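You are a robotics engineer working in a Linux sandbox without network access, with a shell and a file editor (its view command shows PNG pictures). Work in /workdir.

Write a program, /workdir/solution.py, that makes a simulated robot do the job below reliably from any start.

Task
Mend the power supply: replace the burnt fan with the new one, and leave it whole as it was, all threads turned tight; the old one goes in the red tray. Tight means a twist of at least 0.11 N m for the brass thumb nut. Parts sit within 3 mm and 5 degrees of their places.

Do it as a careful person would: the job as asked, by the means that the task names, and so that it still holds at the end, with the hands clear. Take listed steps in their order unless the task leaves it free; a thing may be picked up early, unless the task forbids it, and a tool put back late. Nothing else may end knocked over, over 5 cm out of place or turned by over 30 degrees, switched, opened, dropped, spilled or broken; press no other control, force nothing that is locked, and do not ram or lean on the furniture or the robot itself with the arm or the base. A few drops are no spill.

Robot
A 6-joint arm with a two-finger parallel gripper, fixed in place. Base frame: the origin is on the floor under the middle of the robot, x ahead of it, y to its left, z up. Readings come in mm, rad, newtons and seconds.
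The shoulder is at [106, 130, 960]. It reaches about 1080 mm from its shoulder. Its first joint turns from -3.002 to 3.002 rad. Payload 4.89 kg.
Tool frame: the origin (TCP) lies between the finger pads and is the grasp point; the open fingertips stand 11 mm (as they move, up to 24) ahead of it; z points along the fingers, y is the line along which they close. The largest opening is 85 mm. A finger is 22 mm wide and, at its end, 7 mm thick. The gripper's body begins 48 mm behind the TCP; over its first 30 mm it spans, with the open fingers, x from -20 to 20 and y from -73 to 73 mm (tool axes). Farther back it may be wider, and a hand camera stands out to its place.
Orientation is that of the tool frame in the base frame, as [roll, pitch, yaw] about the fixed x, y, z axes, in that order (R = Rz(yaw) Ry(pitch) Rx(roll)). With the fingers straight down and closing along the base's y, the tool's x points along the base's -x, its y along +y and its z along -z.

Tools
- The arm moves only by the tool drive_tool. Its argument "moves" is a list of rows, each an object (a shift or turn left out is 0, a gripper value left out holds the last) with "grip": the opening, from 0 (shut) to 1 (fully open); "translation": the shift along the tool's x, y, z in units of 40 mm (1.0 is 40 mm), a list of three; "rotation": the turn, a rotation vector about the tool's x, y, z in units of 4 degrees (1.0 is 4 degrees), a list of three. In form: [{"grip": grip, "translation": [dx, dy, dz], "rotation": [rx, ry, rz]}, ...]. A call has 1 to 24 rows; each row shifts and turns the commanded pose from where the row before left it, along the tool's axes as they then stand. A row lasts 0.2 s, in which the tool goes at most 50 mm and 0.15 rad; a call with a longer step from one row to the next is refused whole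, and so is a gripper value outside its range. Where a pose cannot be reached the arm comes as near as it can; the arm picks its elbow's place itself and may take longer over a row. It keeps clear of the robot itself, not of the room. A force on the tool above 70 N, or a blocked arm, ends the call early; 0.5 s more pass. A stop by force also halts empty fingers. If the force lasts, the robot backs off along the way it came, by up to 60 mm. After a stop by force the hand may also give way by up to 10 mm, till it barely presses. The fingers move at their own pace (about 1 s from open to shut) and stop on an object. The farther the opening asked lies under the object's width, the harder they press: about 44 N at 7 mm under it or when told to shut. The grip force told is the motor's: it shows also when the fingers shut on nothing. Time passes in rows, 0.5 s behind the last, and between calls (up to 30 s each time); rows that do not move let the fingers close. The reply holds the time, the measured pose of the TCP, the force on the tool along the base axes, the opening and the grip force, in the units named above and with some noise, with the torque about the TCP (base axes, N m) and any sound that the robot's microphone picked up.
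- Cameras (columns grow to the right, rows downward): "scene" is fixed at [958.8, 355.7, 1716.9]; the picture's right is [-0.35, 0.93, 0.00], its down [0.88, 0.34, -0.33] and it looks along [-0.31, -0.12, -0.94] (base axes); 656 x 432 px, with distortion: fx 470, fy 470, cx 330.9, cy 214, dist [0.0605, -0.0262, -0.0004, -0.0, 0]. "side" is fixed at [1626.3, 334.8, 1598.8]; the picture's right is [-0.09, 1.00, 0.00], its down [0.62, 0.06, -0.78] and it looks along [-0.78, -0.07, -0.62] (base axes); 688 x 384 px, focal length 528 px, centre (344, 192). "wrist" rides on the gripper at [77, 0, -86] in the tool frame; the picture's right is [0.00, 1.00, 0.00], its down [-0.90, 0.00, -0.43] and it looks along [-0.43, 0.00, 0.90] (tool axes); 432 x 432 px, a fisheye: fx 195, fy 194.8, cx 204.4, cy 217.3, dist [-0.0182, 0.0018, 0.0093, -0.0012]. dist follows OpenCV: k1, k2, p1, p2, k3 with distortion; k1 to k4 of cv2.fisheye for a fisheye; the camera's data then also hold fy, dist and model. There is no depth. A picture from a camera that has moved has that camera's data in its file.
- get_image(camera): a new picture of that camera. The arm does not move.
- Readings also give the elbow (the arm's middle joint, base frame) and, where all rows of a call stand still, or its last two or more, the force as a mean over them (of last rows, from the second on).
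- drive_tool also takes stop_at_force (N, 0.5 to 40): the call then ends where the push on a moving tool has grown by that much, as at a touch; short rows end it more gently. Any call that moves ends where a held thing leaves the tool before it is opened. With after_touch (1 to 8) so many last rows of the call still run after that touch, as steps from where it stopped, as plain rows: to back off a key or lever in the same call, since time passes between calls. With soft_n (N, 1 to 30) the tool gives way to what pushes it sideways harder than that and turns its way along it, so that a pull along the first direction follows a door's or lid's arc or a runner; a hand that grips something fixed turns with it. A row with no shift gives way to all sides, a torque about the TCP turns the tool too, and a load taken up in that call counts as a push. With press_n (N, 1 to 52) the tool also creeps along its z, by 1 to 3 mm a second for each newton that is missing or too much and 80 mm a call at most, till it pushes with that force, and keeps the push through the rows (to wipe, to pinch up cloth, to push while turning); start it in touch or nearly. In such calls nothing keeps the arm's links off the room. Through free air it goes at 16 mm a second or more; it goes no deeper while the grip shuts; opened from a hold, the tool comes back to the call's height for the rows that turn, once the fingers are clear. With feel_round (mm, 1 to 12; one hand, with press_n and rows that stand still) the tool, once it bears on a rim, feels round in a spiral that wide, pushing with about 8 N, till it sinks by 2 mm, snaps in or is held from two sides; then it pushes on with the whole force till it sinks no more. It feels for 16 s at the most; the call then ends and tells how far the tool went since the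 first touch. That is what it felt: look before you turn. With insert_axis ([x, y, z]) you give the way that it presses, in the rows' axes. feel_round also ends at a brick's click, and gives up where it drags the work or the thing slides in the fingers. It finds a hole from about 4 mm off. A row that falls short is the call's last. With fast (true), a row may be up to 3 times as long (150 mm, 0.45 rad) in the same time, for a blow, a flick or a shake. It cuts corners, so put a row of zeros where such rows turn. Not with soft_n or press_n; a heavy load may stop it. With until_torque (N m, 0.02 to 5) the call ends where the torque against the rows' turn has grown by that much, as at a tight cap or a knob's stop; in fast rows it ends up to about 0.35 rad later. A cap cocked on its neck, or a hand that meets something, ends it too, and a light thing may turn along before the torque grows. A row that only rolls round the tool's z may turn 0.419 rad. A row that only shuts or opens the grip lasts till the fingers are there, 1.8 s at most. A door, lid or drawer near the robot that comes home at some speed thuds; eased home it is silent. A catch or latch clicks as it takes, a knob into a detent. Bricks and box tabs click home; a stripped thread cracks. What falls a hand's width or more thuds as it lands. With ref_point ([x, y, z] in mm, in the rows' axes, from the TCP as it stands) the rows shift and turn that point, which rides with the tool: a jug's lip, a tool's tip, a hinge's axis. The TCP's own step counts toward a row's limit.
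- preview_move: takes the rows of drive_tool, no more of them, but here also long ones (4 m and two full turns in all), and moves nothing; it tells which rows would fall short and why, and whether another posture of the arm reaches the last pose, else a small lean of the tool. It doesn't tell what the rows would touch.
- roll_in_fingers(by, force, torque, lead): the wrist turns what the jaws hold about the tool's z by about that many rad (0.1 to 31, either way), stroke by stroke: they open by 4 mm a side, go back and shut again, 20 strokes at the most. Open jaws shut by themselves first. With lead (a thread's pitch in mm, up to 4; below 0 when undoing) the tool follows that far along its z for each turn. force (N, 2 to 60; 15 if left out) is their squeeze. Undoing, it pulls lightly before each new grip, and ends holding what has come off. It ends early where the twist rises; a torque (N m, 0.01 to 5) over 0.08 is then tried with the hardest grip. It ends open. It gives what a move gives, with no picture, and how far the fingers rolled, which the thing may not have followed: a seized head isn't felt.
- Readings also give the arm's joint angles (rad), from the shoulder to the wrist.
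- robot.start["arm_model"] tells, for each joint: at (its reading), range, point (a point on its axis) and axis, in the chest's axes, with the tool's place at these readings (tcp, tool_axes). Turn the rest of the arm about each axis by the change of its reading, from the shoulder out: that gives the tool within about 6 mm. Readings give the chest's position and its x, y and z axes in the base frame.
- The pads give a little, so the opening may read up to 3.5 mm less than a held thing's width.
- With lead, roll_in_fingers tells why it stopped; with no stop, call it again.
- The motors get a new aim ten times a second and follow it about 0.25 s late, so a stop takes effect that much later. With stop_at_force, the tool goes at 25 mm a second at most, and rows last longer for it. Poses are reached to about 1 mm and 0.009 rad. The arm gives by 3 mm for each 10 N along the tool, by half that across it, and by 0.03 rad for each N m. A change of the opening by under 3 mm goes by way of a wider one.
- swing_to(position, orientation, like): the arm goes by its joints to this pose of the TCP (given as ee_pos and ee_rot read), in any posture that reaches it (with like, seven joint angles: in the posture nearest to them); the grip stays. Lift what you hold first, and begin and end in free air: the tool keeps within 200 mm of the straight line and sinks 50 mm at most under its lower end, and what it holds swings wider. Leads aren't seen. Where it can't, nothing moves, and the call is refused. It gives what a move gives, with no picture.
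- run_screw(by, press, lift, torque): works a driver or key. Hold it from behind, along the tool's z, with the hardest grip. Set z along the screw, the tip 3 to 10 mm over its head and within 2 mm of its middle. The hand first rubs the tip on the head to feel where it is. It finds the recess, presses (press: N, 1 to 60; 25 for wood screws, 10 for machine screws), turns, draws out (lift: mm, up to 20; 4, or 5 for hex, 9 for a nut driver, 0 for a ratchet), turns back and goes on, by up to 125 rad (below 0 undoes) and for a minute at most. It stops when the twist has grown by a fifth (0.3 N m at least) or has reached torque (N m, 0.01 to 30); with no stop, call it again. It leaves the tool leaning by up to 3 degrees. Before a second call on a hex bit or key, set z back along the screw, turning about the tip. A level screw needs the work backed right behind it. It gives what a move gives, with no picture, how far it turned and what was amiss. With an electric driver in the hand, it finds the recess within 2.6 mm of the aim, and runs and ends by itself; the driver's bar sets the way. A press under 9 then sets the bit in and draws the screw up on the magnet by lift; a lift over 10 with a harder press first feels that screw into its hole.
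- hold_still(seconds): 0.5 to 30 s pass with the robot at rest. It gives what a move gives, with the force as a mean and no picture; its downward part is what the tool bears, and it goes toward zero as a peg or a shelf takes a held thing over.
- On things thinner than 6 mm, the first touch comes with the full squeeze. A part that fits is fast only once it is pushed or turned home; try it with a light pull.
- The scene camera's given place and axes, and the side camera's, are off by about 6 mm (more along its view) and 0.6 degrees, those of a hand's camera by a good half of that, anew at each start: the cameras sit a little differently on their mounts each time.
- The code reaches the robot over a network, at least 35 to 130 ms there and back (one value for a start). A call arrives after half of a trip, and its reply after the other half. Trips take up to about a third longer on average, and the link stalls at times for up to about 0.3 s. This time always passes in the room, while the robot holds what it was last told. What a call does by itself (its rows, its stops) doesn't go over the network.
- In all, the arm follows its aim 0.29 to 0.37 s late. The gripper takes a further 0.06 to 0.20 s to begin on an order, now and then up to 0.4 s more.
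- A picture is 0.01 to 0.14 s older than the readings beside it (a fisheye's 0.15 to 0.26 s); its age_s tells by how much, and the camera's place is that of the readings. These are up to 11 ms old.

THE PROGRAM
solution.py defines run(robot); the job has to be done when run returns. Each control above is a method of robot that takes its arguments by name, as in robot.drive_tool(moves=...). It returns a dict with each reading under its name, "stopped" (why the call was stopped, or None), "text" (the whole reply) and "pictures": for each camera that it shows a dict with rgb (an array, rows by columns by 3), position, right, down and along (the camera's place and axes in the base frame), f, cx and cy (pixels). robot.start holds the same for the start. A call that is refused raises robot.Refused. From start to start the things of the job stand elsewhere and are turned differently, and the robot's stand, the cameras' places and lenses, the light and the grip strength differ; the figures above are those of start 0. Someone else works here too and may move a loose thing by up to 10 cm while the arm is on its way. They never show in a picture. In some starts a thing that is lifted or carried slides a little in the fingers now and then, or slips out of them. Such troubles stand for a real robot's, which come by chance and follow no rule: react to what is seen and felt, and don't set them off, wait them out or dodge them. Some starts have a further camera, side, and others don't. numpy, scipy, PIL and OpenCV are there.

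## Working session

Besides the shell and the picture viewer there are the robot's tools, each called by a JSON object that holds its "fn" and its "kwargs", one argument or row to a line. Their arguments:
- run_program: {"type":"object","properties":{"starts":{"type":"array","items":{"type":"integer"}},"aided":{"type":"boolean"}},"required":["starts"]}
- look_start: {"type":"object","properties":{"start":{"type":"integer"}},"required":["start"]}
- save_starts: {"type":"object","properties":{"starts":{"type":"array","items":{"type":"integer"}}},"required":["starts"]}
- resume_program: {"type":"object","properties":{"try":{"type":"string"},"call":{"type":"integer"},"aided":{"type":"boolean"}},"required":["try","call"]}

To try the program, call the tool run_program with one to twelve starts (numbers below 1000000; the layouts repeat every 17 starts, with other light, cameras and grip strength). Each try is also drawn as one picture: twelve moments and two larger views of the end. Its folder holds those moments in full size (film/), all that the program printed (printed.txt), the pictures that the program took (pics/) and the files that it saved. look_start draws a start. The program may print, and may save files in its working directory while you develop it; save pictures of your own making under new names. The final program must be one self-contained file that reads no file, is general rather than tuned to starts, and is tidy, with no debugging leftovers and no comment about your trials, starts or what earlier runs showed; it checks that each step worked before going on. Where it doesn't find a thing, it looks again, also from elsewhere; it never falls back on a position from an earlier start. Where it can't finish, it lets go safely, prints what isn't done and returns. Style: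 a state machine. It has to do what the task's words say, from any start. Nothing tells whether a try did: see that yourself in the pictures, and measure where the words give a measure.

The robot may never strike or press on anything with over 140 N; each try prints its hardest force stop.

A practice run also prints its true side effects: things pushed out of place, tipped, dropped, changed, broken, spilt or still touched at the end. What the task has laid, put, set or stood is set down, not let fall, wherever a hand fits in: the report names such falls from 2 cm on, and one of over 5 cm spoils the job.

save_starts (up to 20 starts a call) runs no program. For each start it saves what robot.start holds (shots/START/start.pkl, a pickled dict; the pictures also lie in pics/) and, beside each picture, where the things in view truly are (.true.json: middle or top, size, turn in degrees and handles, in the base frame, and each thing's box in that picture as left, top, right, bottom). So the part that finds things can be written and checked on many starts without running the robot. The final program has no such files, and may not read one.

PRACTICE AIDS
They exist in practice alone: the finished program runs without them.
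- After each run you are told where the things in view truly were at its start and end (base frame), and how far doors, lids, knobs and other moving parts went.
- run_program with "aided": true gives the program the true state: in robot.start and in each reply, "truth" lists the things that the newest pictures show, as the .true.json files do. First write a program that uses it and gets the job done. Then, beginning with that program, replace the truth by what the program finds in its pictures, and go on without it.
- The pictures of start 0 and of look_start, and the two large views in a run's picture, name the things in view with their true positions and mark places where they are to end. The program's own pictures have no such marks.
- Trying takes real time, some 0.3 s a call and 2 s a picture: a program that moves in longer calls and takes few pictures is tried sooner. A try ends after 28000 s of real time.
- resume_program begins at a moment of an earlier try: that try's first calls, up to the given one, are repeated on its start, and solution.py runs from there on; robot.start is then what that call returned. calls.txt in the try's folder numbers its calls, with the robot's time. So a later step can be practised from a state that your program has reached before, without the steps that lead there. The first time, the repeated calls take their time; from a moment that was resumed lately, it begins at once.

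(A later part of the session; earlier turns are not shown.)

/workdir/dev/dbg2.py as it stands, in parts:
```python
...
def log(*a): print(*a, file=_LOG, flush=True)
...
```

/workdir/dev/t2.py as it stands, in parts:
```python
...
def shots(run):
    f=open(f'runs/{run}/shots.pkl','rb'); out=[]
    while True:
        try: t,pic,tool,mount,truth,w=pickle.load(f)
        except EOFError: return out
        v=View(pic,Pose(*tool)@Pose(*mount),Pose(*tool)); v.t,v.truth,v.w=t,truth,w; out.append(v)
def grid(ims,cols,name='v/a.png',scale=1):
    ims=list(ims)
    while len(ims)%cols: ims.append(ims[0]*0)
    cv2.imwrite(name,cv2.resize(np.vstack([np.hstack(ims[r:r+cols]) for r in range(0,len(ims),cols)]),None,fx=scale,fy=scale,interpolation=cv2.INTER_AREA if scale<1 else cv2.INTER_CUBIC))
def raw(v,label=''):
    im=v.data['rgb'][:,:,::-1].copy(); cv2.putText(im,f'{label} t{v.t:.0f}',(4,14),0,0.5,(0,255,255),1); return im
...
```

{"fn": "run_program", "kwargs": {
  "starts": [1,3,6,7,8,10,11,12,13,14,15,19],
  "aided": true
}}

```text
start 1: the program ran to its end; ended at 1122 s after 453 calls; force stops 0; side effects: none; picture: runs/014_start1/film.png
truly, at the start (base frame, mm): power supply module middle [717.0, 519.0, 791.0], turned -48.0 degrees; new fan middle [497.0, 603.0, 760.0], turned -44.0 degrees; blue fan guard middle [745.0, 488.0, 822.0], turned -48.0 degrees; brass thumb nut middle [717.0, 490.0, 832.0], turned -48.0 degrees; brass thumb nut middle [773.0, 487.0, 832.0], turned -48.0 degrees; burnt fan middle [745.0, 488.0, 808.0], turned -48.0 degrees; red tray top [855.0, 419.0, 754.0], turned -29.0 degrees
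truly, at the end (base frame, mm): power supply module middle [718.0, 518.0, 791.0], turned -49.0 degrees; new fan middle [746.0, 487.0, 808.0], turned -139.0 degrees; blue fan guard middle [745.0, 486.0, 822.0], turned -49.0 degrees; brass thumb nut middle [714.0, 503.0, 806.0], turned -49.0 degrees; brass thumb nut middle [773.0, 484.0, 832.0], turned 86.0 degrees; burnt fan middle [855.0, 416.0, 764.0], turned 62.0 degrees; red tray top [855.0, 419.0, 754.0], turned -29.0 degrees; red tray middle [855.0, 419.0, 761.0], turned -29.0 degrees; iron cord middle [822.0, 650.0, 755.0]; solder reel middle [752.0, 713.0, 761.0], turned 45.0 degrees; soldering station plug middle [997.0, 523.0, 792.0], turned -45.0 degrees; soldering iron middle [723.0, 787.0, 789.0], turned 45.0 degrees; soldering station cord middle [969.0, 599.0, 765.0]; iron stand middle [731.0, 795.0, 779.0], turned -45.0 degrees; brass wool tip cleaner middle [826.0, 786.0, 763.0], turned -45.0 degrees; station power switch middle [979.0, 747.0, 809.0], turned to -12.0 degrees (shut -12.0, open 12.0)
truly, parts that move: station power switch turns from -12 (shut) to 12 (open) degrees: -12 at the start, -12 to -12 on the way, -12 at the end; temperature dial turns from -125 (shut) to 125 (open) degrees: -125 at the start, -125 to -125 on the way, -125 at the end
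FIT: the part slipped out of the fingers
TIGHTEN: the inner thumb nut was not found
TIGHTEN: the fingers did not get the inner thumb nut
TIGHTEN: the fingers did not get the inner thumb nut
TIGHTEN: the fingers did not get the inner thumb nut
TIGHTEN: the fingers did not get the inner thumb nut
TIGHTEN: the fingers did not get the inner thumb nut
TIGHTEN: the fingers did not get the inner thumb nut
TIGHTEN: the fingers did not get the inner thumb nut
TIGHTEN: the fingers did not get the inner thumb nut
TIGHTEN: the fingers did not get the inner thumb nut
Not done: the inner thumb nut is not known to be tight.

start 3: the program ran to its end; ended at 1065 s after 291 calls; force stops 0; side effects: none; picture: runs/014_start3/film.png
truly, at the start (base frame, mm): power supply module middle [591.0, 567.0, 791.0], turned -31.0 degrees; new fan middle [404.0, 730.0, 760.0], turned 124.0 degrees; blue fan guard middle [628.0, 545.0, 822.0], turned -31.0 degrees; brass thumb nut middle [600.0, 538.0, 832.0], turned -31.0 degrees; brass thumb nut middle [655.0, 552.0, 832.0], turned -31.0 degrees; burnt fan middle [628.0, 545.0, 808.0], turned -31.0 degrees; red tray top [702.0, 398.0, 754.0], turned -30.0 degrees
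truly, at the end (base frame, mm): power supply module middle [591.0, 566.0, 791.0], turned -31.0 degrees; new fan middle [627.0, 545.0, 808.0], turned 58.0 degrees; blue fan guard middle [627.0, 545.0, 822.0], turned -32.0 degrees; brass thumb nut middle [600.0, 538.0, 832.0], turned 114.0 degrees; brass thumb nut middle [655.0, 551.0, 832.0], turned 106.0 degrees; burnt fan middle [702.0, 395.0, 764.0], turned 60.0 degrees; red tray top [702.0, 398.0, 754.0], turned -30.0 degrees; red tray middle [702.0, 398.0, 761.0], turned -30.0 degrees; soldering station plug middle [926.0, 594.0, 792.0], turned -45.0 degrees; iron cord middle [751.0, 720.0, 755.0]; soldering station cord middle [898.0, 669.0, 765.0]; solder reel middle [681.0, 783.0, 761.0], turned 45.0 degrees; soldering iron middle [652.0, 857.0, 789.0], turned 45.0 degrees; brass wool tip cleaner middle [755.0, 857.0, 763.0], turned -45.0 degrees; station power switch middle [908.0, 817.0, 809.0], turned to -12.0 degrees (shut -12.0, open 12.0); iron stand middle [660.0, 865.0, 779.0], turned -45.0 degrees
truly, parts that move: station power switch turns from -12 (shut) to 12 (open) degrees: -12 at the start, -12 to -12 on the way, -12 at the end; temperature dial turns from -125 (shut) to 125 (open) degrees: -125 at the start, -125 to -125 on the way, -125 at the end
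Done; the nuts bore 0.18 and 0.18 N m.

start 6: the program ran to its end; ended at 1148 s after 365 calls; force stops 0; side effects: none; picture: runs/014_start6/film.png
truly, at the start (base frame, mm): power supply module middle [908.0, -87.0, 791.0], turned -128.0 degrees; new fan middle [939.0, 168.0, 760.0], turned 42.0 degrees; blue fan guard middle [882.0, -120.0, 822.0], turned -128.0 degrees; brass thumb nut middle [878.0, -92.0, 832.0], turned -128.0 degrees; brass thumb nut middle [885.0, -148.0, 832.0], turned -128.0 degrees; burnt fan middle [882.0, -120.0, 808.0], turned -128.0 degrees; red tray top [939.0, -278.0, 754.0], turned -87.0 degrees
truly, at the end (base frame, mm): power supply module middle [906.0, -86.0, 791.0], turned -129.0 degrees; new fan middle [879.0, -118.0, 808.0], turned -130.0 degrees; blue fan guard middle [879.0, -118.0, 822.0], turned -130.0 degrees; brass thumb nut middle [876.0, -90.0, 833.0], turned 41.0 degrees; brass thumb nut middle [882.0, -147.0, 832.0], turned 17.0 degrees; burnt fan middle [932.0, -284.0, 764.0], turned 3.0 degrees; red tray top [939.0, -279.0, 754.0], turned -87.0 degrees; red tray middle [939.0, -279.0, 761.0], turned -87.0 degrees; iron cord middle [1140.0, -72.0, 755.0]; soldering station plug middle [1175.0, -285.0, 792.0], turned -90.0 degrees; solder reel middle [1136.0, 22.0, 761.0], turned 0.0 degrees; soldering station cord middle [1208.0, -212.0, 765.0]; soldering iron middle [1168.0, 95.0, 789.0], turned 0.0 degrees
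truly, parts that move: station power switch turns from -12 (shut) to 12 (open) degrees: -12 at the start, -12 to -12 on the way, -12 at the end; top grey drawer unit drawer slides from 0 (shut) to 455 (open) mm: 0 at the start, 0 to 0 on the way, 0 at the end; temperature dial turns from -125 (shut) to 125 (open) degrees: -125 at the start, -125 to -125 on the way, -125 at the end
FIT: the fan guard did not come home
FIT: the fan guard did not come home
Done; the nuts bore 0.17 and 0.17 N m.

start 7: the program ran to its end; ended at 1257 s after 464 calls; force stops 0; side effects: none; picture: runs/014_start7/film.png
truly, at the start (base frame, mm): power supply module middle [592.0, 570.0, 791.0], turned -55.0 degrees; new fan middle [527.0, 734.0, 760.0], turned -108.0 degrees; blue fan guard middle [616.0, 536.0, 822.0], turned -55.0 degrees; brass thumb nut middle [588.0, 541.0, 832.0], turned -55.0 degrees; brass thumb nut middle [644.0, 531.0, 832.0], turned -55.0 degrees; burnt fan middle [616.0, 536.0, 808.0], turned -55.0 degrees; red tray top [759.0, 459.0, 754.0], turned -29.0 degrees
truly, at the end (base frame, mm): power supply module middle [593.0, 569.0, 791.0], turned -55.0 degrees; new fan middle [618.0, 534.0, 808.0], turned 125.0 degrees; blue fan guard middle [618.0, 534.0, 822.0], turned -55.0 degrees; brass thumb nut middle [589.0, 539.0, 832.0], turned 85.0 degrees; brass thumb nut middle [645.0, 530.0, 832.0], turned 62.0 degrees; burnt fan middle [752.0, 455.0, 764.0], turned 61.0 degrees; red tray top [759.0, 459.0, 754.0], turned -30.0 degrees; red tray middle [759.0, 459.0, 761.0], turned -30.0 degrees; soldering station plug middle [926.0, 594.0, 792.0], turned -45.0 degrees; iron cord middle [751.0, 721.0, 755.0]; solder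 reel middle [681.0, 784.0, 761.0], turned 45.0 degrees; soldering station cord middle [898.0, 670.0, 765.0]; soldering iron middle [652.0, 858.0, 789.0], turned 45.0 degrees; iron stand middle [660.0, 866.0, 779.0], turned -45.0 degrees; brass wool tip cleaner middle [755.0, 857.0, 763.0], turned -45.0 degrees
truly, parts that move: station power switch turns from -12 (shut) to 12 (open) degrees: -12 at the start, -12 to -12 on the way, -12 at the end; temperature dial turns from -125 (shut) to 125 (open) degrees: -125 at the start, -125 to -125 on the way, -125 at the end
FIT: the new fan did not come home
FIT: the new fan did not come home
FIT: the new fan did not come home
FIT: the new fan did not come home
FIT: the new fan did not come home
Done; the nuts bore 0.20 and 0.17 N m.

start 8: the program ran to its end; ended at 1070 s after 284 calls; force stops 0; side effects: none; picture: runs/014_start8/film.png
truly, at the start (base frame, mm): power supply module middle [706.0, 430.0, 791.0], turned -54.0 degrees; new fan middle [486.0, 627.0, 760.0], turned 84.0 degrees; blue fan guard middle [731.0, 396.0, 822.0], turned -54.0 degrees; brass thumb nut middle [703.0, 400.0, 832.0], turned -54.0 degrees; brass thumb nut middle [759.0, 392.0, 832.0], turned -54.0 degrees; burnt fan middle [731.0, 396.0, 808.0], turned -54.0 degrees; red tray top [847.0, 335.0, 754.0], turned -42.0 degrees
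truly, at the end (base frame, mm): power supply module middle [706.0, 429.0, 791.0], turned -54.0 degrees; new fan middle [730.0, 395.0, 808.0], turned -54.0 degrees; blue fan guard middle [731.0, 395.0, 822.0], turned -54.0 degrees; brass thumb nut middle [703.0, 400.0, 832.0], turned 91.0 degrees; brass thumb nut middle [758.0, 391.0, 832.0], turned -92.0 degrees; burnt fan middle [846.0, 335.0, 764.0], turned 49.0 degrees; red tray top [847.0, 335.0, 754.0], turned -42.0 degrees; red tray middle [847.0, 335.0, 761.0], turned -42.0 degrees; soldering station plug middle [1032.0, 488.0, 792.0], turned -45.0 degrees; iron cord middle [857.0, 615.0, 755.0]; soldering station cord middle [1004.0, 564.0, 765.0]; solder reel middle [787.0, 677.0, 761.0], turned 45.0 degrees; soldering iron middle [758.0, 752.0, 789.0], turned 45.0 degrees
truly, parts that move: top grey drawer unit drawer slides from 0 (shut) to 455 (open) mm: 0 at the start, 0 to 0 on the way, 0 at the end; station power switch turns from -12 (shut) to 12 (open) degrees: -12 at the start, -12 to -12 on the way, -12 at the end; temperature dial turns from -125 (shut) to 125 (open) degrees: -125 at the start, -125 to -125 on the way, -125 at the end
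Done; the nuts bore 0.18 and 0.17 N m.

start 10: the program ran to its end; ended at 1197 s after 380 calls; force stops 0; side effects: none; picture: runs/014_start10/film.png
truly, at the start (base frame, mm): power supply module middle [689.0, 576.0, 791.0], turned -49.0 degrees; new fan middle [535.0, 686.0, 760.0], turned -27.0 degrees; blue fan guard middle [716.0, 544.0, 822.0], turned -49.0 degrees; brass thumb nut middle [688.0, 546.0, 832.0], turned -49.0 degrees; brass thumb nut middle [745.0, 542.0, 832.0], turned -49.0 degrees; burnt fan middle [716.0, 544.0, 808.0], turned -49.0 degrees; red tray top [787.0, 420.0, 754.0], turned -48.0 degrees
truly, at the end (base frame, mm): power supply module middle [689.0, 575.0, 791.0], turned -50.0 degrees; new fan middle [715.0, 543.0, 808.0], turned -140.0 degrees; blue fan guard middle [715.0, 543.0, 822.0], turned -50.0 degrees; brass thumb nut middle [688.0, 545.0, 832.0], turned 67.0 degrees; brass thumb nut middle [744.0, 540.0, 832.0], turned 94.0 degrees; burnt fan middle [786.0, 418.0, 764.0], turned 42.0 degrees; red tray top [787.0, 420.0, 754.0], turned -48.0 degrees; red tray middle [787.0, 420.0, 761.0], turned -48.0 degrees; soldering station plug middle [997.0, 594.0, 792.0], turned -45.0 degrees; iron cord middle [822.0, 721.0, 755.0]; soldering station cord middle [969.0, 670.0, 765.0]; solder reel middle [752.0, 784.0, 761.0], turned 45.0 degrees; soldering iron middle [723.0, 858.0, 789.0], turned 45.0 degrees; station power switch middle [978.0, 818.0, 809.0], turned to -12.0 degrees (shut -12.0, open 12.0); brass wool tip cleaner middle [826.0, 857.0, 763.0], turned -45.0 degrees; iron stand middle [731.0, 866.0, 779.0], turned -45.0 degrees
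truly, parts that move: station power switch turns from -12 (shut) to 12 (open) degrees: -12 at the start, -12 to -12 on the way, -12 at the end; top grey drawer unit drawer slides from 0 (shut) to 455 (open) mm: 0 at the start, 0 to 0 on the way, 0 at the end
FIT: the new fan did not come home
FIT: the new fan did not come home
FIT: the new fan did not come home
Done; the nuts bore 0.19 and 0.17 N m.

start 11: the program ran to its end; ended at 1124 s after 347 calls; force stops 0; side effects: none; picture: runs/014_start11/film.png
truly, at the start (base frame, mm): power supply module middle [568.0, 531.0, 791.0], turned -22.0 degrees; new fan middle [422.0, 669.0, 760.0], turned -20.0 degrees; blue fan guard middle [607.0, 515.0, 822.0], turned -22.0 degrees; brass thumb nut middle [581.0, 504.0, 832.0], turned -22.0 degrees; brass thumb nut middle [633.0, 527.0, 832.0], turned -22.0 degrees; burnt fan middle [607.0, 515.0, 808.0], turned -22.0 degrees; red tray top [694.0, 385.0, 754.0], turned -55.0 degrees; red tray middle [694.0, 385.0, 761.0], turned -55.0 degrees
truly, at the end (base frame, mm): power supply module middle [566.0, 523.0, 791.0], turned -27.0 degrees; new fan middle [602.0, 504.0, 808.0], turned -117.0 degrees; blue fan guard middle [602.0, 504.0, 822.0], turned -27.0 degrees; brass thumb nut middle [576.0, 496.0, 832.0], turned 115.0 degrees; brass thumb nut middle [630.0, 513.0, 832.0], turned 12.0 degrees; burnt fan middle [699.0, 384.0, 764.0], turned 35.0 degrees; red tray top [694.0, 385.0, 754.0], turned -55.0 degrees; red tray middle [694.0, 385.0, 761.0], turned -55.0 degrees; soldering station plug middle [891.0, 559.0, 792.0], turned -45.0 degrees; iron cord middle [716.0, 685.0, 755.0]; soldering station cord middle [863.0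, 634.0, 765.0]; solder reel middle [646.0, 748.0, 761.0], turned 45.0 degrees; soldering iron middle [617.0, 822.0, 789.0], turned 45.0 degrees; station power switch middle [873.0, 782.0, 809.0], turned to -12.0 degrees (shut -12.0, open 12.0); brass wool tip cleaner middle [720.0, 822.0, 763.0], turned -45.0 degrees; iron stand middle [625.0, 830.0, 779.0], turned -45.0 degrees
truly, parts that move: station power switch turns from -12 (shut) to 12 (open) degrees: -12 at the start, -12 to -12 on the way, -12 at the end; top grey drawer unit drawer slides from 0 (shut) to 455 (open) mm: 0 at the start, 0 to 0 on the way, 0 at the end; temperature dial turns from -125 (shut) to 125 (open) degrees: -125 at the start, -125 to -125 on the way, -125 at the end
FIT: the inner thumb nut did not go on
Done; the nuts bore 0.17 and 0.19 N m.

start 12: the program ran to its end; ended at 1098 s after 293 calls; force stops 0; side effects: none; picture: runs/014_start12/film.png
truly, at the start (base frame, mm): power supply module middle [549.0, 544.0, 791.0], turned -71.0 degrees; new fan middle [429.0, 701.0, 760.0], turned 58.0 degrees; blue fan guard middle [563.0, 504.0, 822.0], turned -71.0 degrees; brass thumb nut middle [538.0, 517.0, 832.0], turned -71.0 degrees; brass thumb nut middle [588.0, 492.0, 832.0], turned -71.0 degrees; burnt fan middle [563.0, 504.0, 808.0], turned -71.0 degrees; red tray top [728.0, 441.0, 754.0], turned -34.0 degrees
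truly, at the end (base frame, mm): power supply module middle [550.0, 543.0, 791.0], turned -71.0 degrees; new fan middle [563.0, 504.0, 808.0], turned -72.0 degrees; blue fan guard middle [563.0, 504.0, 822.0], turned -72.0 degrees; brass thumb nut middle [538.0, 516.0, 832.0], turned 73.0 degrees; brass thumb nut middle [588.0, 491.0, 832.0], turned 75.0 degrees; burnt fan middle [728.0, 440.0, 764.0], turned 56.0 degrees; red tray top [728.0, 441.0, 754.0], turned -34.0 degrees; red tray middle [728.0, 441.0, 761.0], turned -34.0 degrees; iron cord middle [716.0, 685.0, 755.0]; soldering station plug middle [891.0, 559.0, 792.0], turned -45.0 degrees; solder reel middle [646.0, 748.0, 761.0], turned 45.0 degrees; soldering station cord middle [863.0, 634.0, 765.0]; soldering iron middle [617.0, 822.0, 789.0], turned 45.0 degrees; iron stand middle [625.0, 830.0, 779.0], turned -45.0 degrees
truly, parts that move: station power switch turns from -12 (shut) to 12 (open) degrees: -12 at the start, -12 to -12 on the way, -12 at the end; top grey drawer unit drawer slides from 0 (shut) to 455 (open) mm: 0 at the start, 0 to 0 on the way, 0 at the end; temperature dial turns from -125 (shut) to 125 (open) degrees: -125 at the start, -125 to -125 on the way, -125 at the end
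Done; the nuts bore 0.17 and 0.17 N m.

start 13: the program ran to its end; ended at 1123 s after 327 calls; force stops 0; side effects: none; picture: runs/014_start13/film.png
truly, at the start (base frame, mm): power supply module middle [712.0, 498.0, 791.0], turned -25.0 degrees; new fan middle [575.0, 594.0, 760.0], turned 137.0 degrees; blue fan guard middle [751.0, 481.0, 822.0], turned -25.0 degrees; brass thumb nut middle [724.0, 471.0, 832.0], turned -25.0 degrees; brass thumb nut middle [777.0, 491.0, 832.0], turned -25.0 degrees; burnt fan middle [751.0, 481.0, 808.0], turned -25.0 degrees; red tray top [809.0, 344.0, 754.0], turned -57.0 degrees; red tray middle [809.0, 344.0, 761.0], turned -57.0 degrees
truly, at the end (base frame, mm): power supply module middle [710.0, 494.0, 791.0], turned -28.0 degrees; new fan middle [747.0, 475.0, 808.0], turned 62.0 degrees; blue fan guard middle [747.0, 475.0, 822.0], turned -28.0 degrees; brass thumb nut middle [720.0, 466.0, 832.0], turned -4.0 degrees; brass thumb nut middle [774.0, 483.0, 832.0], turned -110.0 degrees; burnt fan middle [806.0, 344.0, 764.0], turned 33.0 degrees; red tray top [809.0, 344.0, 754.0], turned -57.0 degrees; red tray middle [809.0, 344.0, 761.0], turned -57.0 degrees; iron cord middle [857.0, 614.0, 755.0]; soldering station plug middle [1032.0, 488.0, 792.0], turned -45.0 degrees; soldering station cord middle [1004.0, 563.0, 765.0]; solder reel middle [787.0, 677.0, 761.0], turned 45.0 degrees; soldering iron middle [758.0, 751.0, 789.0], turned 45.0 degrees; station power switch middle [1014.0, 711.0, 809.0], turned to -12.0 degrees (shut -12.0, open 12.0); brass wool tip cleaner middle [861.0, 751.0, 763.0], turned -45.0 degrees; iron stand middle [767.0, 759.0, 779.0], turned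 -45.0 degrees
truly, parts that move: station power switch turns from -12 (shut) to 12 (open) degrees: -12 at the start, -12 to -12 on the way, -12 at the end; temperature dial turns from -125 (shut) to 125 (open) degrees: -125 at the start, -125 to -125 on the way, -125 at the end
Done; the nuts bore 0.15 and 0.17 N m.

start 14: the program ran to its end; ended at 1190 s after 367 calls; force stops 0; side effects: none; picture: runs/014_start14/film.png
truly, at the start (base frame, mm): power supply module middle [641.0, 512.0, 791.0], turned -27.0 degrees; new fan middle [567.0, 420.0, 760.0], turned -136.0 degrees; blue fan guard middle [678.0, 492.0, 822.0], turned -27.0 degrees; brass thumb nut middle [651.0, 484.0, 832.0], turned -27.0 degrees; brass thumb nut middle [705.0, 501.0, 832.0], turned -27.0 degrees; burnt fan middle [678.0, 492.0, 808.0], turned -27.0 degrees; red tray top [823.0, 357.0, 754.0], turned -42.0 degrees
truly, at the end (base frame, mm): power supply module middle [641.0, 511.0, 791.0], turned -28.0 degrees; new fan middle [679.0, 490.0, 808.0], turned 152.0 degrees; blue fan guard middle [679.0, 490.0, 822.0], turned -28.0 degrees; brass thumb nut middle [651.0, 482.0, 832.0], turned 119.0 degrees; brass thumb nut middle [705.0, 499.0, 832.0], turned 113.0 degrees; burnt fan middle [815.0, 354.0, 764.0], turned 48.0 degrees; red tray top [823.0, 357.0, 754.0], turned -42.0 degrees; red tray middle [823.0, 357.0, 761.0], turned -42.0 degrees; iron cord middle [786.0, 614.0, 755.0]; soldering station plug middle [962.0, 488.0, 792.0], turned -45.0 degrees; soldering station cord middle [933.0, 563.0, 765.0]; solder reel middle [717.0, 677.0, 761.0], turned 45.0 degrees; soldering iron middle [688.0, 751.0, 789.0], turned 45.0 degrees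; station power switch middle [943.0, 711.0, 809.0], turned to -12.0 degrees (shut -12.0, open 12.0); brass wool tip cleaner middle [791.0, 751.0, 763.0], turned -45.0 degrees; iron stand middle [696.0, 759.0, 779.0], turned -45.0 degrees
truly, parts that move: station power switch turns from -12 (shut) to 12 (open) degrees: -12 at the start, -12 to -12 on the way, -12 at the end; temperature dial turns from -125 (shut) to 125 (open) degrees: -125 at the start, -125 to -125 on the way, -125 at the end; top grey drawer unit drawer slides from 0 (shut) to 455 (open) mm: 0 at the start, 0 to 0 on the way, 0 at the end
TIGHTEN: the inner thumb nut bore only 0.09 N m
Done; the nuts bore 0.17 and 0.19 N m.

start 15: the program ran to its end; ended at 1031 s after 418 calls; force stops 0; side effects: none; picture: runs/014_start15/film.png
truly, at the start (base frame, mm): power supply module middle [572.0, 597.0, 791.0], turned -6.0 degrees; new fan middle [431.0, 795.0, 760.0], turned 61.0 degrees; blue fan guard middle [614.0, 593.0, 822.0], turned -6.0 degrees; brass thumb nut middle [592.0, 575.0, 832.0], turned -6.0 degrees; brass thumb nut middle [636.0, 611.0, 832.0], turned -6.0 degrees; burnt fan middle [614.0, 593.0, 808.0], turned -6.0 degrees; red tray top [722.0, 488.0, 754.0], turned -41.0 degrees
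truly, at the end (base frame, mm): power supply module middle [572.0, 597.0, 791.0], turned -6.0 degrees; new fan middle [468.0, 769.0, 760.0], turned 1.0 degrees; blue fan guard middle [530.0, 599.0, 802.0], turned -6.0 degrees; brass thumb nut middle [569.0, 576.0, 804.0], turned 174.0 degrees; brass thumb nut middle [574.0, 619.0, 804.0], turned 173.0 degrees; burnt fan middle [721.0, 486.0, 764.0], turned 49.0 degrees; red tray top [722.0, 488.0, 754.0], turned -41.0 degrees; soldering iron middle [617.0, 893.0, 789.0], turned 45.0 degrees; solder reel middle [646.0, 819.0, 761.0], turned 45.0 degrees; iron stand middle [625.0, 901.0, 779.0], turned -45.0 degrees; iron cord middle [716.0, 756.0, 755.0]; cleaning dish middle [624.0, 1003.0, 760.0], turned -45.0 degrees; brass wool tip cleaner middle [720.0, 892.0, 763.0], turned -45.0 degrees; player top cover middle [500.0, 1108.0, 765.0], turned -50.0 degrees; large cross screwdriver middle [423.0, 1096.0, 795.0], turned -133.0 degrees; white vape middle [556.0, 1119.0, 791.0], turned -31.0 degrees
truly, parts that move: station power switch turns from -12 (shut) to 12 (open) degrees: -12 at the start, -12 to -12 on the way, -12 at the end; top grey drawer unit drawer slides from 0 (shut) to 455 (open) mm: 0 at the start, 0 to 0 on the way, 0 at the end; temperature dial turns from -125 (shut) to 125 (open) degrees: -125 at the start, -125 to -125 on the way, -125 at the end
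FIT: the new fan did not come home
FIT: the new fan did not come home
FIT: the new fan did not come home
FIT: the new fan did not come home
FIT: the new fan did not come home
FIT: the new fan did not come home
FIT: the part slipped out of the fingers
FIT: the new fan did not come home
FIT: the new fan did not come home
FIT: the new fan did not come home
Not done: the new fan is not fitted; the fan guard is not fitted; the outer thumb nut is not fitted; the inner thumb nut is not fitted; the outer thumb nut is not known to be tight; the inner thumb nut is not known to be tight.

start 19: the program ran to its end; ended at 1095 s after 300 calls; force stops 0; side effects: none; picture: runs/014_start19/film.png
truly, at the start (base frame, mm): power supply module middle [659.0, 522.0, 791.0], turned -44.0 degrees; new fan middle [566.0, 644.0, 760.0], turned -134.0 degrees; blue fan guard middle [689.0, 493.0, 822.0], turned -44.0 degrees; brass thumb nut middle [661.0, 492.0, 832.0], turned -44.0 degrees; brass thumb nut middle [717.0, 493.0, 832.0], turned -44.0 degrees; burnt fan middle [689.0, 493.0, 808.0], turned -44.0 degrees; red tray top [722.0, 349.0, 754.0], turned -41.0 degrees; red tray middle [722.0, 349.0, 761.0], turned -41.0 degrees
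truly, at the end (base frame, mm): power supply module middle [659.0, 522.0, 791.0], turned -44.0 degrees; new fan middle [690.0, 492.0, 808.0], turned 136.0 degrees; blue fan guard middle [689.0, 493.0, 822.0], turned -44.0 degrees; brass thumb nut middle [661.0, 492.0, 832.0], turned 99.0 degrees; brass thumb nut middle [717.0, 492.0, 832.0], turned 102.0 degrees; burnt fan middle [722.0, 348.0, 764.0], turned 49.0 degrees; red tray top [722.0, 349.0, 754.0], turned -41.0 degrees; red tray middle [722.0, 349.0, 761.0], turned -41.0 degrees; soldering station plug middle [926.0, 523.0, 792.0], turned -45.0 degrees; iron cord middle [751.0, 650.0, 755.0]; soldering station cord middle [898.0, 599.0, 765.0]; solder reel middle [681.0, 713.0, 761.0], turned 45.0 degrees; station power switch middle [908.0, 747.0, 809.0], turned to -12.0 degrees (shut -12.0, open 12.0); soldering iron middle [652.0, 787.0, 789.0], turned 45.0 degrees; brass wool tip cleaner middle [755.0, 786.0, 763.0], turned -45.0 degrees; temperature dial middle [882.0, 768.0, 774.0], turned to -125.0 degrees (shut -125.0, open 125.0)
truly, parts that move: station power switch turns from -12 (shut) to 12 (open) degrees: -12 at the start, -12 to -12 on the way, -12 at the end; temperature dial turns from -125 (shut) to 125 (open) degrees: -125 at the start, -125 to -125 on the way, -125 at the end; top grey drawer unit drawer slides from 0 (shut) to 455 (open) mm: 0 at the start, 0 to 0 on the way, 0 at the end
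Done; the nuts bore 0.18 and 0.17 N m.
```

```bash
cd /workdir
cat > dev/cut.sh <<'E'
#!/bin/sh
# cut.sh run pattern before after [nth] : log excerpt round the nth match
f=/workdir/runs/$1/log.txt; n=$(grep -nE "$2" $f | sed -n "${5:-1}p" | cut -d: -f1)
sed -n "$((n-$3)),$((n+$4))p" $f | sed -E "s/\('(${HIDE:-burnt})'[^)]*\),? ?//g; s/\.0([],])/\1/g; s/stopped in row/row/; s/the force on the tool changed by as much as was asked/touch/; s/'stop_at_force': /F/; s/ \{\}//" | cut -c1-${W:-190}
E
chmod +x dev/cut.sh; HIDE='burnt|brass|blue ' dev/cut.sh 014_start15 SETBACK 16 1; echo; HIDE='burnt|brass|blue ' dev/cut.sh 014_start10 SETBACK 12 1; echo;  HIDE='burnt|brass|new f' dev/cut.sh 014_start6 SETBACK 10 1
```

```text
    fit VENT_FACE [0, 1, 5] [613.87 592.22 798.33] -5.9 tilt 0.0 share 0.87 tool [76.26  0.84 80.52]
    match VENT_FACE 40 [(0.93, [614, 592, 798]), (0.28, [631, 575, 798])] OK tint 0.93
  . 580.5 drive 4 [614.3, 592.3, 879.6] [-3.138, -0.003, 3.04] F [-0.5, 0.1, -0.3] Tz 0.0 w 50.0 40.2 j7 0.754  
  . 581.4 drive 1 [614.5, 592.4, 879.5] [-3.138, -0.003, 3.04] F [-0.1, 0.1, -0.5] Tz 0.0 w 50.0 40.5 j7 0.754  
  # shot 31 [('power', [572, 597, 791], -6, 0), ('new f', [614, 592, 863], -6, 1), ]
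    fit NEW_FAN_FACE [0, 1, 2, 4, 5] [614.51 592.75 874.8 ] 174.5 tilt 0.3 share 0.99 tool [0.01 0.36 4.7 ]
    match NEW_FAN_FACE 12 [(0.89, [614, 593, 874]), (0.89, [613, 593, 875])] OK tint 2.77
  . 583.1 drive 4 {F8.0} [613.5, 592.1, 860] [-3.14, 0.007, 3.032] F [0, -0.8, 0.1] Tz -0.01 w 50.0 40.4 j7 0.764  
  . 584.1 drive 1 [613.6, 592.2, 860.2] [-3.14, 0.007, 3.032] F [0.4, -0.7, -0.6] Tz 0.04 w 50.0 40.6 j7 0.764  
  . 585.0 drive 1 [613.6, 592.2, 860.2] [-3.14, 0.007, 3.032] F [0.2, -0.5, 0.9] Tz 0.01 w 50.0 40.3 j7 0.764  
  . 586.0 drive 1 [615, 592.4, 860.1] [-3.14, 0.007, 3.04] F [0, -0.2, -1.3] Tz -0.01 w 50.0 40.6 j7 0.754  
  . 586.9 drive 1 [614.5, 591.7, 859.9] [-3.14, 0.007, 3.033] F [-1.2, 0.4, 0] Tz 0.01 w 50.0 40.7 j7 0.763  
  . 587.8 drive 1 [613.6, 591.7, 859.9] [-3.141, 0.009, 3.033] F [2.5, 2.1, 0.4] Tz 0.05 w 50.0 40.6 j7 0.763  
  . 591.8 drive 16 {F3.0} [613.6, 591.8, 851.7] [-3.14, 0.007, 3.033] F [0.6, -0.2, 0] Tz 0.02 w 50.0 40.1 j7 0.763  
  . 596.0 drive 22 {F6} [613.8, 592, 830.7] [-3.141, 0.009, 3.032] F [0.1, -0.3, 0.8] Tz 0.0 w 50.0 40.3 j7 0.764 row 18: touch 
  . 597.8 drive 8 {F12} [613.5, 591.7, 830.5] [3.141, 0.016, 3.034] F [0.9, -0.2, 0.1] Tz 0.04 w 50.0 40.4 j7 0.764 row 6: touch 
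SETBACK fit new fan 597.8 Setback('the new fan did not come home') ['fit', 'push_home']
STATE recover new fan 597.8

  . 587.6 drive 1 [766.7, 487.1, 877.1] [3.142, -0.002, 2.288] F [-0.2, 0.1, -0.3] Tz -0.03 w 49.8 48.9 j7 1.299  
  # shot 30 [('power', [689, 576, 791], -49, 0), ('new f', [767, 487, 861], -138, 0), ]
    fit VENT_FACE [0, 1, 5] [716.77 543.72 797.36] -49.3 tilt 0.0 share 0.91 tool [75.33 -0.38 79.89]
    match VENT_FACE 40 [(0.93, [717, 544, 797]), (0.28, [716, 568, 797])] OK tint 0.97
  . 589.2 drive 4 [716.6, 544.3, 877.3] [3.142, -0.002, 2.28] F [0.4, -0.2, 0.6] Tz -0.01 w 49.8 49.4 j7 1.396  
  . 590.1 drive 1 [716.9, 544, 877.2] [3.142, -0.003, 2.28] F [-0.1, 0.4, -0.1] Tz 0.0 w 49.8 48.8 j7 1.395  
  # shot 31 [('power', [689, 576, 791], -49, 0), ('new f', [717, 544, 861], -139, 0), ]
    fit NEW_FAN_FACE [0, 1, 2, 4, 5] [716.58 544.33 871.34] 130.8 tilt 0.2 share 0.99 tool [ 0.43 -0.02  5.86]
    match NEW_FAN_FACE 12 [(0.9, [716, 545, 871]), (0.9, [717, 544, 870])] OK tint 2.71
  . 591.7 drive 4 {F8.0} [716.8, 543.9, 860.6] [3.142, -0.003, 2.28] F [-0.4, 0.8, -1.3] Tz -0.01 w 49.8 48.5 j7 1.396  
  . 595.6 drive 16 {F3.0} [717.1, 544.2, 852.9] [3.142, -0.002, 2.28] F [0, -1.2, 0.1] Tz -0.02 w 49.8 48.4 j7 1.396  
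  . 600.9 drive 23 {F6} [716.5, 544.3, 823.8] [-3.14, -0.002, 2.28] F [0.2, -0.4, 5.6] Tz -0.04 w 49.8 47.9 j7 1.396  
SETBACK fit new fan 600.9 Setback('the new fan did not come home') ['fit', 'push_home']
STATE recover new fan 600.9

  . 643.6 drive 1 [880.5, -121.1, 877.5] [3.138, 0, 0.908] F [-0.4, -0.2, -0.4] Tz -0.04 w 50.1 39.8 j7 1.925  
  # shot 36 [('power', [907, -87, 791], -128, 0), ('blue ', [880, -122, 859], -128, 1), ]
    fit GUARD_FACE [0, 1, 2, 4, 5] [ 879.94 -122.11  862.39] 52.2 tilt 1.6 share 0.64 tool [-1.14  0.13 15.11]
    match GUARD_FACE 12 [(0.63, [880, -122, 864]), (0.62, [881, -121, 865])] OK tint 1.91
  . 645.3 drive 4 {F8.0} [881.6, -120.6, 859.4] [3.141, -0.026, 0.899] F [-1.1, -0.6, -0.2] Tz -0.01 w 50.1 40.0 j7 1.929  
  . 646.2 drive 1 [881.6, -120.5, 859.4] [3.141, -0.026, 0.899] F [0.4, 0, 0.3] Tz -0.01 w 50.1 40.2 j7 1.929  
  . 647.1 drive 1 [881.7, -120.4, 859.4] [-3.133, -0.032, 0.899] F [0.8, 0.1, -0.3] Tz 0.0 w 50.1 40.1 j7 1.927  
  . 650.5 drive 16 {F3.0} [882.2, -120.2, 854.9] [-3.133, -0.03, 0.897] F [-0.3, -0.3, 0.9] Tz -0.01 w 50.1 39.9 j7 1.929 row 14: touch 
  . 653.2 drive 10 {F6} [881.7, -119.7, 849.4] [-3.133, -0.03, 0.899] F [-0.6, 0.4, 0.6] Tz 0.04 w 50.1 39.8 j7 1.927  
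  . 655.8 drive 9 {F6} [882, -119.8, 840.7] [-3.136, -0.028, 0.899] F [0, -1.7, 3.9] Tz 0.03 w 50.1 40.0 j7 1.927  
SETBACK fit fan guard 655.8 Setback('the fan guard did not come home') ['fit', 'push_home']
STATE recover fan guard 655.8
```

```bash
cd /workdir && grep -B2 "SETBACK" runs/014_start15/log.txt | grep -v "^--" | sed -E "s/\.0([],])/\1/g; s/stopped in row/row/; s/the force on the tool changed by as much as was asked/touch/; s/'stop_at_force': /F/" | cut -c1-150; echo; grep -B2 "SETBACK" runs/014_start7/log.txt | grep -v "^--" | sed -E "s/\.0([],])/\1/g; s/stopped in row/row/; s/the force on the tool changed by as much as was asked/touch/; s/'stop_at_force': /F/" | cut -c1-150; cat > dev/t25.py <<'E'
exec(open('dev/t2.py').read())
S=shots('014_start15'); ims=[raw(S[k],f'#{k}') for k in (30,31,32)]
grid(ims,3,scale=1.3)
E
python3 dev/t25.py
```

```text
  . 596.0 drive 22 {F6} [613.8, 592, 830.7] [-3.141, 0.009, 3.032] F [0.1, -0.3, 0.8] Tz 0.0 w 50.0 40.3 j7 0.764 row 18: touch 
  . 597.8 drive 8 {F12} [613.5, 591.7, 830.5] [3.141, 0.016, 3.034] F [0.9, -0.2, 0.1] Tz 0.04 w 50.0 40.4 j7 0.764 row 6: touch 
SETBACK fit new fan 597.8 Setback('the new fan did not come home') ['fit', 'push_home']
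  . 627.5 drive 23 {F6} [614.5, 591.4, 830.3] [3.142, 0.02, 3.035] F [0.6, 1.3, 0.9] Tz 0.01 w 50.0 41.1 j7 0.763 row 23: touch 
  . 629.0 drive 4 {F12} [614.6, 591.4, 830.3] [3.142, 0.02, 3.035] F [-1.6, -1, 8] Tz -0.03 w 50.0 40.4 j7 0.761  
SETBACK fit new fan 629.0 Setback('the new fan did not come home') ['fit', 'push_home']
  . 702.8 drive 23 {F6} [612.9, 591.9, 824.4] [-3.141, 0.01, 3.033] F [1, 0.2, 0.3] Tz 0.0 w 50.1 39.8 j7 0.763 row 23: touch 
  . 704.3 drive 4 {F12} [613, 591.9, 824.3] [3.142, 0.007, 3.035] F [1.7, 1.5, 9.1] Tz 0.01 w 50.1 39.7 j7 0.763  
SETBACK fit new fan 704.3 Setback('the new fan did not come home') ['fit', 'push_home']
  . 726.5 drive 22 {F6} [614.5, 592, 824.3] [3.14, 0.009, 3.033] F [-0.5, 0.5, 1.6] Tz 0.0 w 50.1 40.0 j7 0.763 row 22: touch 
  . 728.1 drive 4 {F12} [614.5, 592.1, 824.2] [3.141, 0.005, 3.032] F [-2, -1.4, 9.1] Tz 0.0 w 50.1 39.3 j7 0.763  
SETBACK fit new fan 728.1 Setback('the new fan did not come home') ['fit', 'push_home']
  . 793.0 drive 23 {F6} [613.9, 592.1, 824.2] [3.14, -0.002, 3.04] F [0.3, -0.3, 0.6] Tz -0.02 w 49.9 40.6 j7 0.754 row 23: touch 
  . 794.5 drive 4 {F12} [614, 592.1, 824.1] [-3.14, -0.002, 3.04] F [-2.1, -1.1, 9.1] Tz 0.0 w 49.9 40.1 j7 0.754  
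SETBACK fit new fan 794.5 Setback('the new fan did not come home') ['fit', 'push_home']
  . 821.3 drive 23 {F6} [613.7, 592.8, 824.5] [3.138, 0, 3.034] F [0.2, 0.2, 0.9] Tz -0.02 w 49.9 40.1 j7 0.761 row 23: touch 
  . 822.8 drive 4 {F12} [613.2, 592.3, 824.4] [-3.141, -0.002, 3.033] F [-0.9, -0.3, 9.3] Tz -0.05 w 49.9 40.7 j7 0.761  
SETBACK fit new fan 822.8 Setback('the new fan did not come home') ['fit', 'push_home']
    match NEW_FAN_FACE 12 [(0.89, [432, 793, 870]), (0.88, [432, 794, 869])] OK tint 2.68
  . 866.6 drive 14 {} [540.5, 704.9, 877.8] [3.135, 0.002, -2.551] F [0.2, -0.2, 0.7] Tz -0.01 w 0.1 31.2 j7 0.223 row 8: the held thing left the tool
SETBACK fit new fan 866.6 Slipped('the part slipped out of the fingers') ['fit', 'locate_stack', 'locate_seat', 'look_down', 'travel', 'move', 'drive'
  . 914.9 drive 23 {F6} [614.1, 591.6, 829] [-3.141, -0.005, 3.033] F [0.8, 0.5, 1] Tz 0.0 w 50.2 39.8 j7 0.759 row 23: touch 
  . 916.5 drive 4 {F12} [614.1, 591.6, 828.9] [-3.141, -0.009, 3.034] F [-1.4, -0.3, 9.6] Tz -0.01 w 50.2 39.8 j7 0.759  
SETBACK fit new fan 916.5 Setback('the new fan did not come home') ['fit', 'push_home']
  . 982.0 drive 24 {F6} [613.5, 591.3, 829.2] [3.142, 0, 3.03] F [1.2, 0.6, 1.7] Tz -0.02 w 49.7 39.1 j7 0.763 row 24: touch 
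  . 983.6 drive 4 {F12} [613.8, 591.3, 829.1] [3.142, 0, 3.03] F [-2, -0.7, 9.7] Tz -0.03 w 49.7 39.1 j7 0.763  
SETBACK fit new fan 983.6 Setback('the new fan did not come home') ['fit', 'push_home']
  . 1004.3 drive 23 {F6} [613.5, 591.2, 829.3] [-3.141, -0.002, 3.032] F [0.2, 0.6, 0.5] Tz -0.01 w 49.7 39.4 j7 0.763 row 23: touch 
  . 1005.8 drive 4 {F12} [613.5, 591.2, 829.3] [-3.141, -0.002, 3.032] F [-1.2, -1, 9.2] Tz 0.03 w 49.7 39.3 j7 0.763  
SETBACK fit new fan 1005.8 Setback('the new fan did not come home') ['fit', 'push_home']

  . 584.1 drive 24 {F6} [616.6, 536.1, 830.8] [3.14, 0.017, 2.185] F [-0.8, -0.1, 0.7] Tz -0.01 w 50.1 38.2 j7 1.553 row 24: touch 
  . 585.5 drive 4 {F12} [616.8, 536, 830.6] [-3.141, 0.012, 2.185] F [-1.3, -1.6, 9.9] Tz -0.01 w 50.1 39.0 j7 1.552  
SETBACK fit new fan 585.5 Setback('the new fan did not come home') ['fit', 'push_home']
  . 614.0 drive 23 {F6} [615.9, 536.6, 830.9] [3.141, 0.01, 2.187] F [-0.1, -0.6, -0.7] Tz 0.02 w 50.1 38.3 j7 1.552 row 23: touch 
  . 615.4 drive 4 {F12} [615.9, 536.6, 830.8] [3.141, 0.01, 2.187] F [-2.7, -1.3, 9.7] Tz -0.03 w 50.1 39.2 j7 1.552  
SETBACK fit new fan 615.4 Setback('the new fan did not come home') ['fit', 'push_home']
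  . 675.7 drive 23 {F6} [616.5, 536.2, 827.7] [-3.142, 0.014, 2.187] F [0.4, -0.1, 0.3] Tz 0.02 w 50.0 39.0 j7 1.552 row 23: touch 
  . 677.1 drive 4 {F12} [616.6, 536.2, 827.5] [-3.141, 0.01, 2.189] F [-1.8, -1.9, 9.9] Tz 0.05 w 50.0 39.6 j7 1.55  
SETBACK fit new fan 677.1 Setback('the new fan did not come home') ['fit', 'push_home']
  . 698.4 drive 23 {F6} [616.4, 535.7, 827.6] [-3.142, 0.014, 2.185] F [0, 0.7, 0.2] Tz 0.0 w 50.0 39.1 j7 1.552 row 23: touch 
  . 699.8 drive 4 {F12} [616.5, 535.6, 827.5] [-3.141, 0.01, 2.187] F [-1, -0.5, 9.7] Tz 0.01 w 50.0 39.2 j7 1.55  
SETBACK fit new fan 699.8 Setback('the new fan did not come home') ['fit', 'push_home']
  . 763.8 drive 23 {F6} [616.8, 536.1, 829.6] [-3.142, 0.024, 2.187] F [-3, -2, 1.4] Tz -0.06 w 50.2 39.4 j7 1.555 row 22: touch 
  . 765.2 drive 4 {F12} [616.9, 536, 829.5] [-3.142, 0.021, 2.187] F [-5.5, -3.4, 9.9] Tz -0.07 w 50.2 39.4 j7 1.553  
SETBACK fit new fan 765.2 Setback('the new fan did not come home') ['fit', 'push_home']
```

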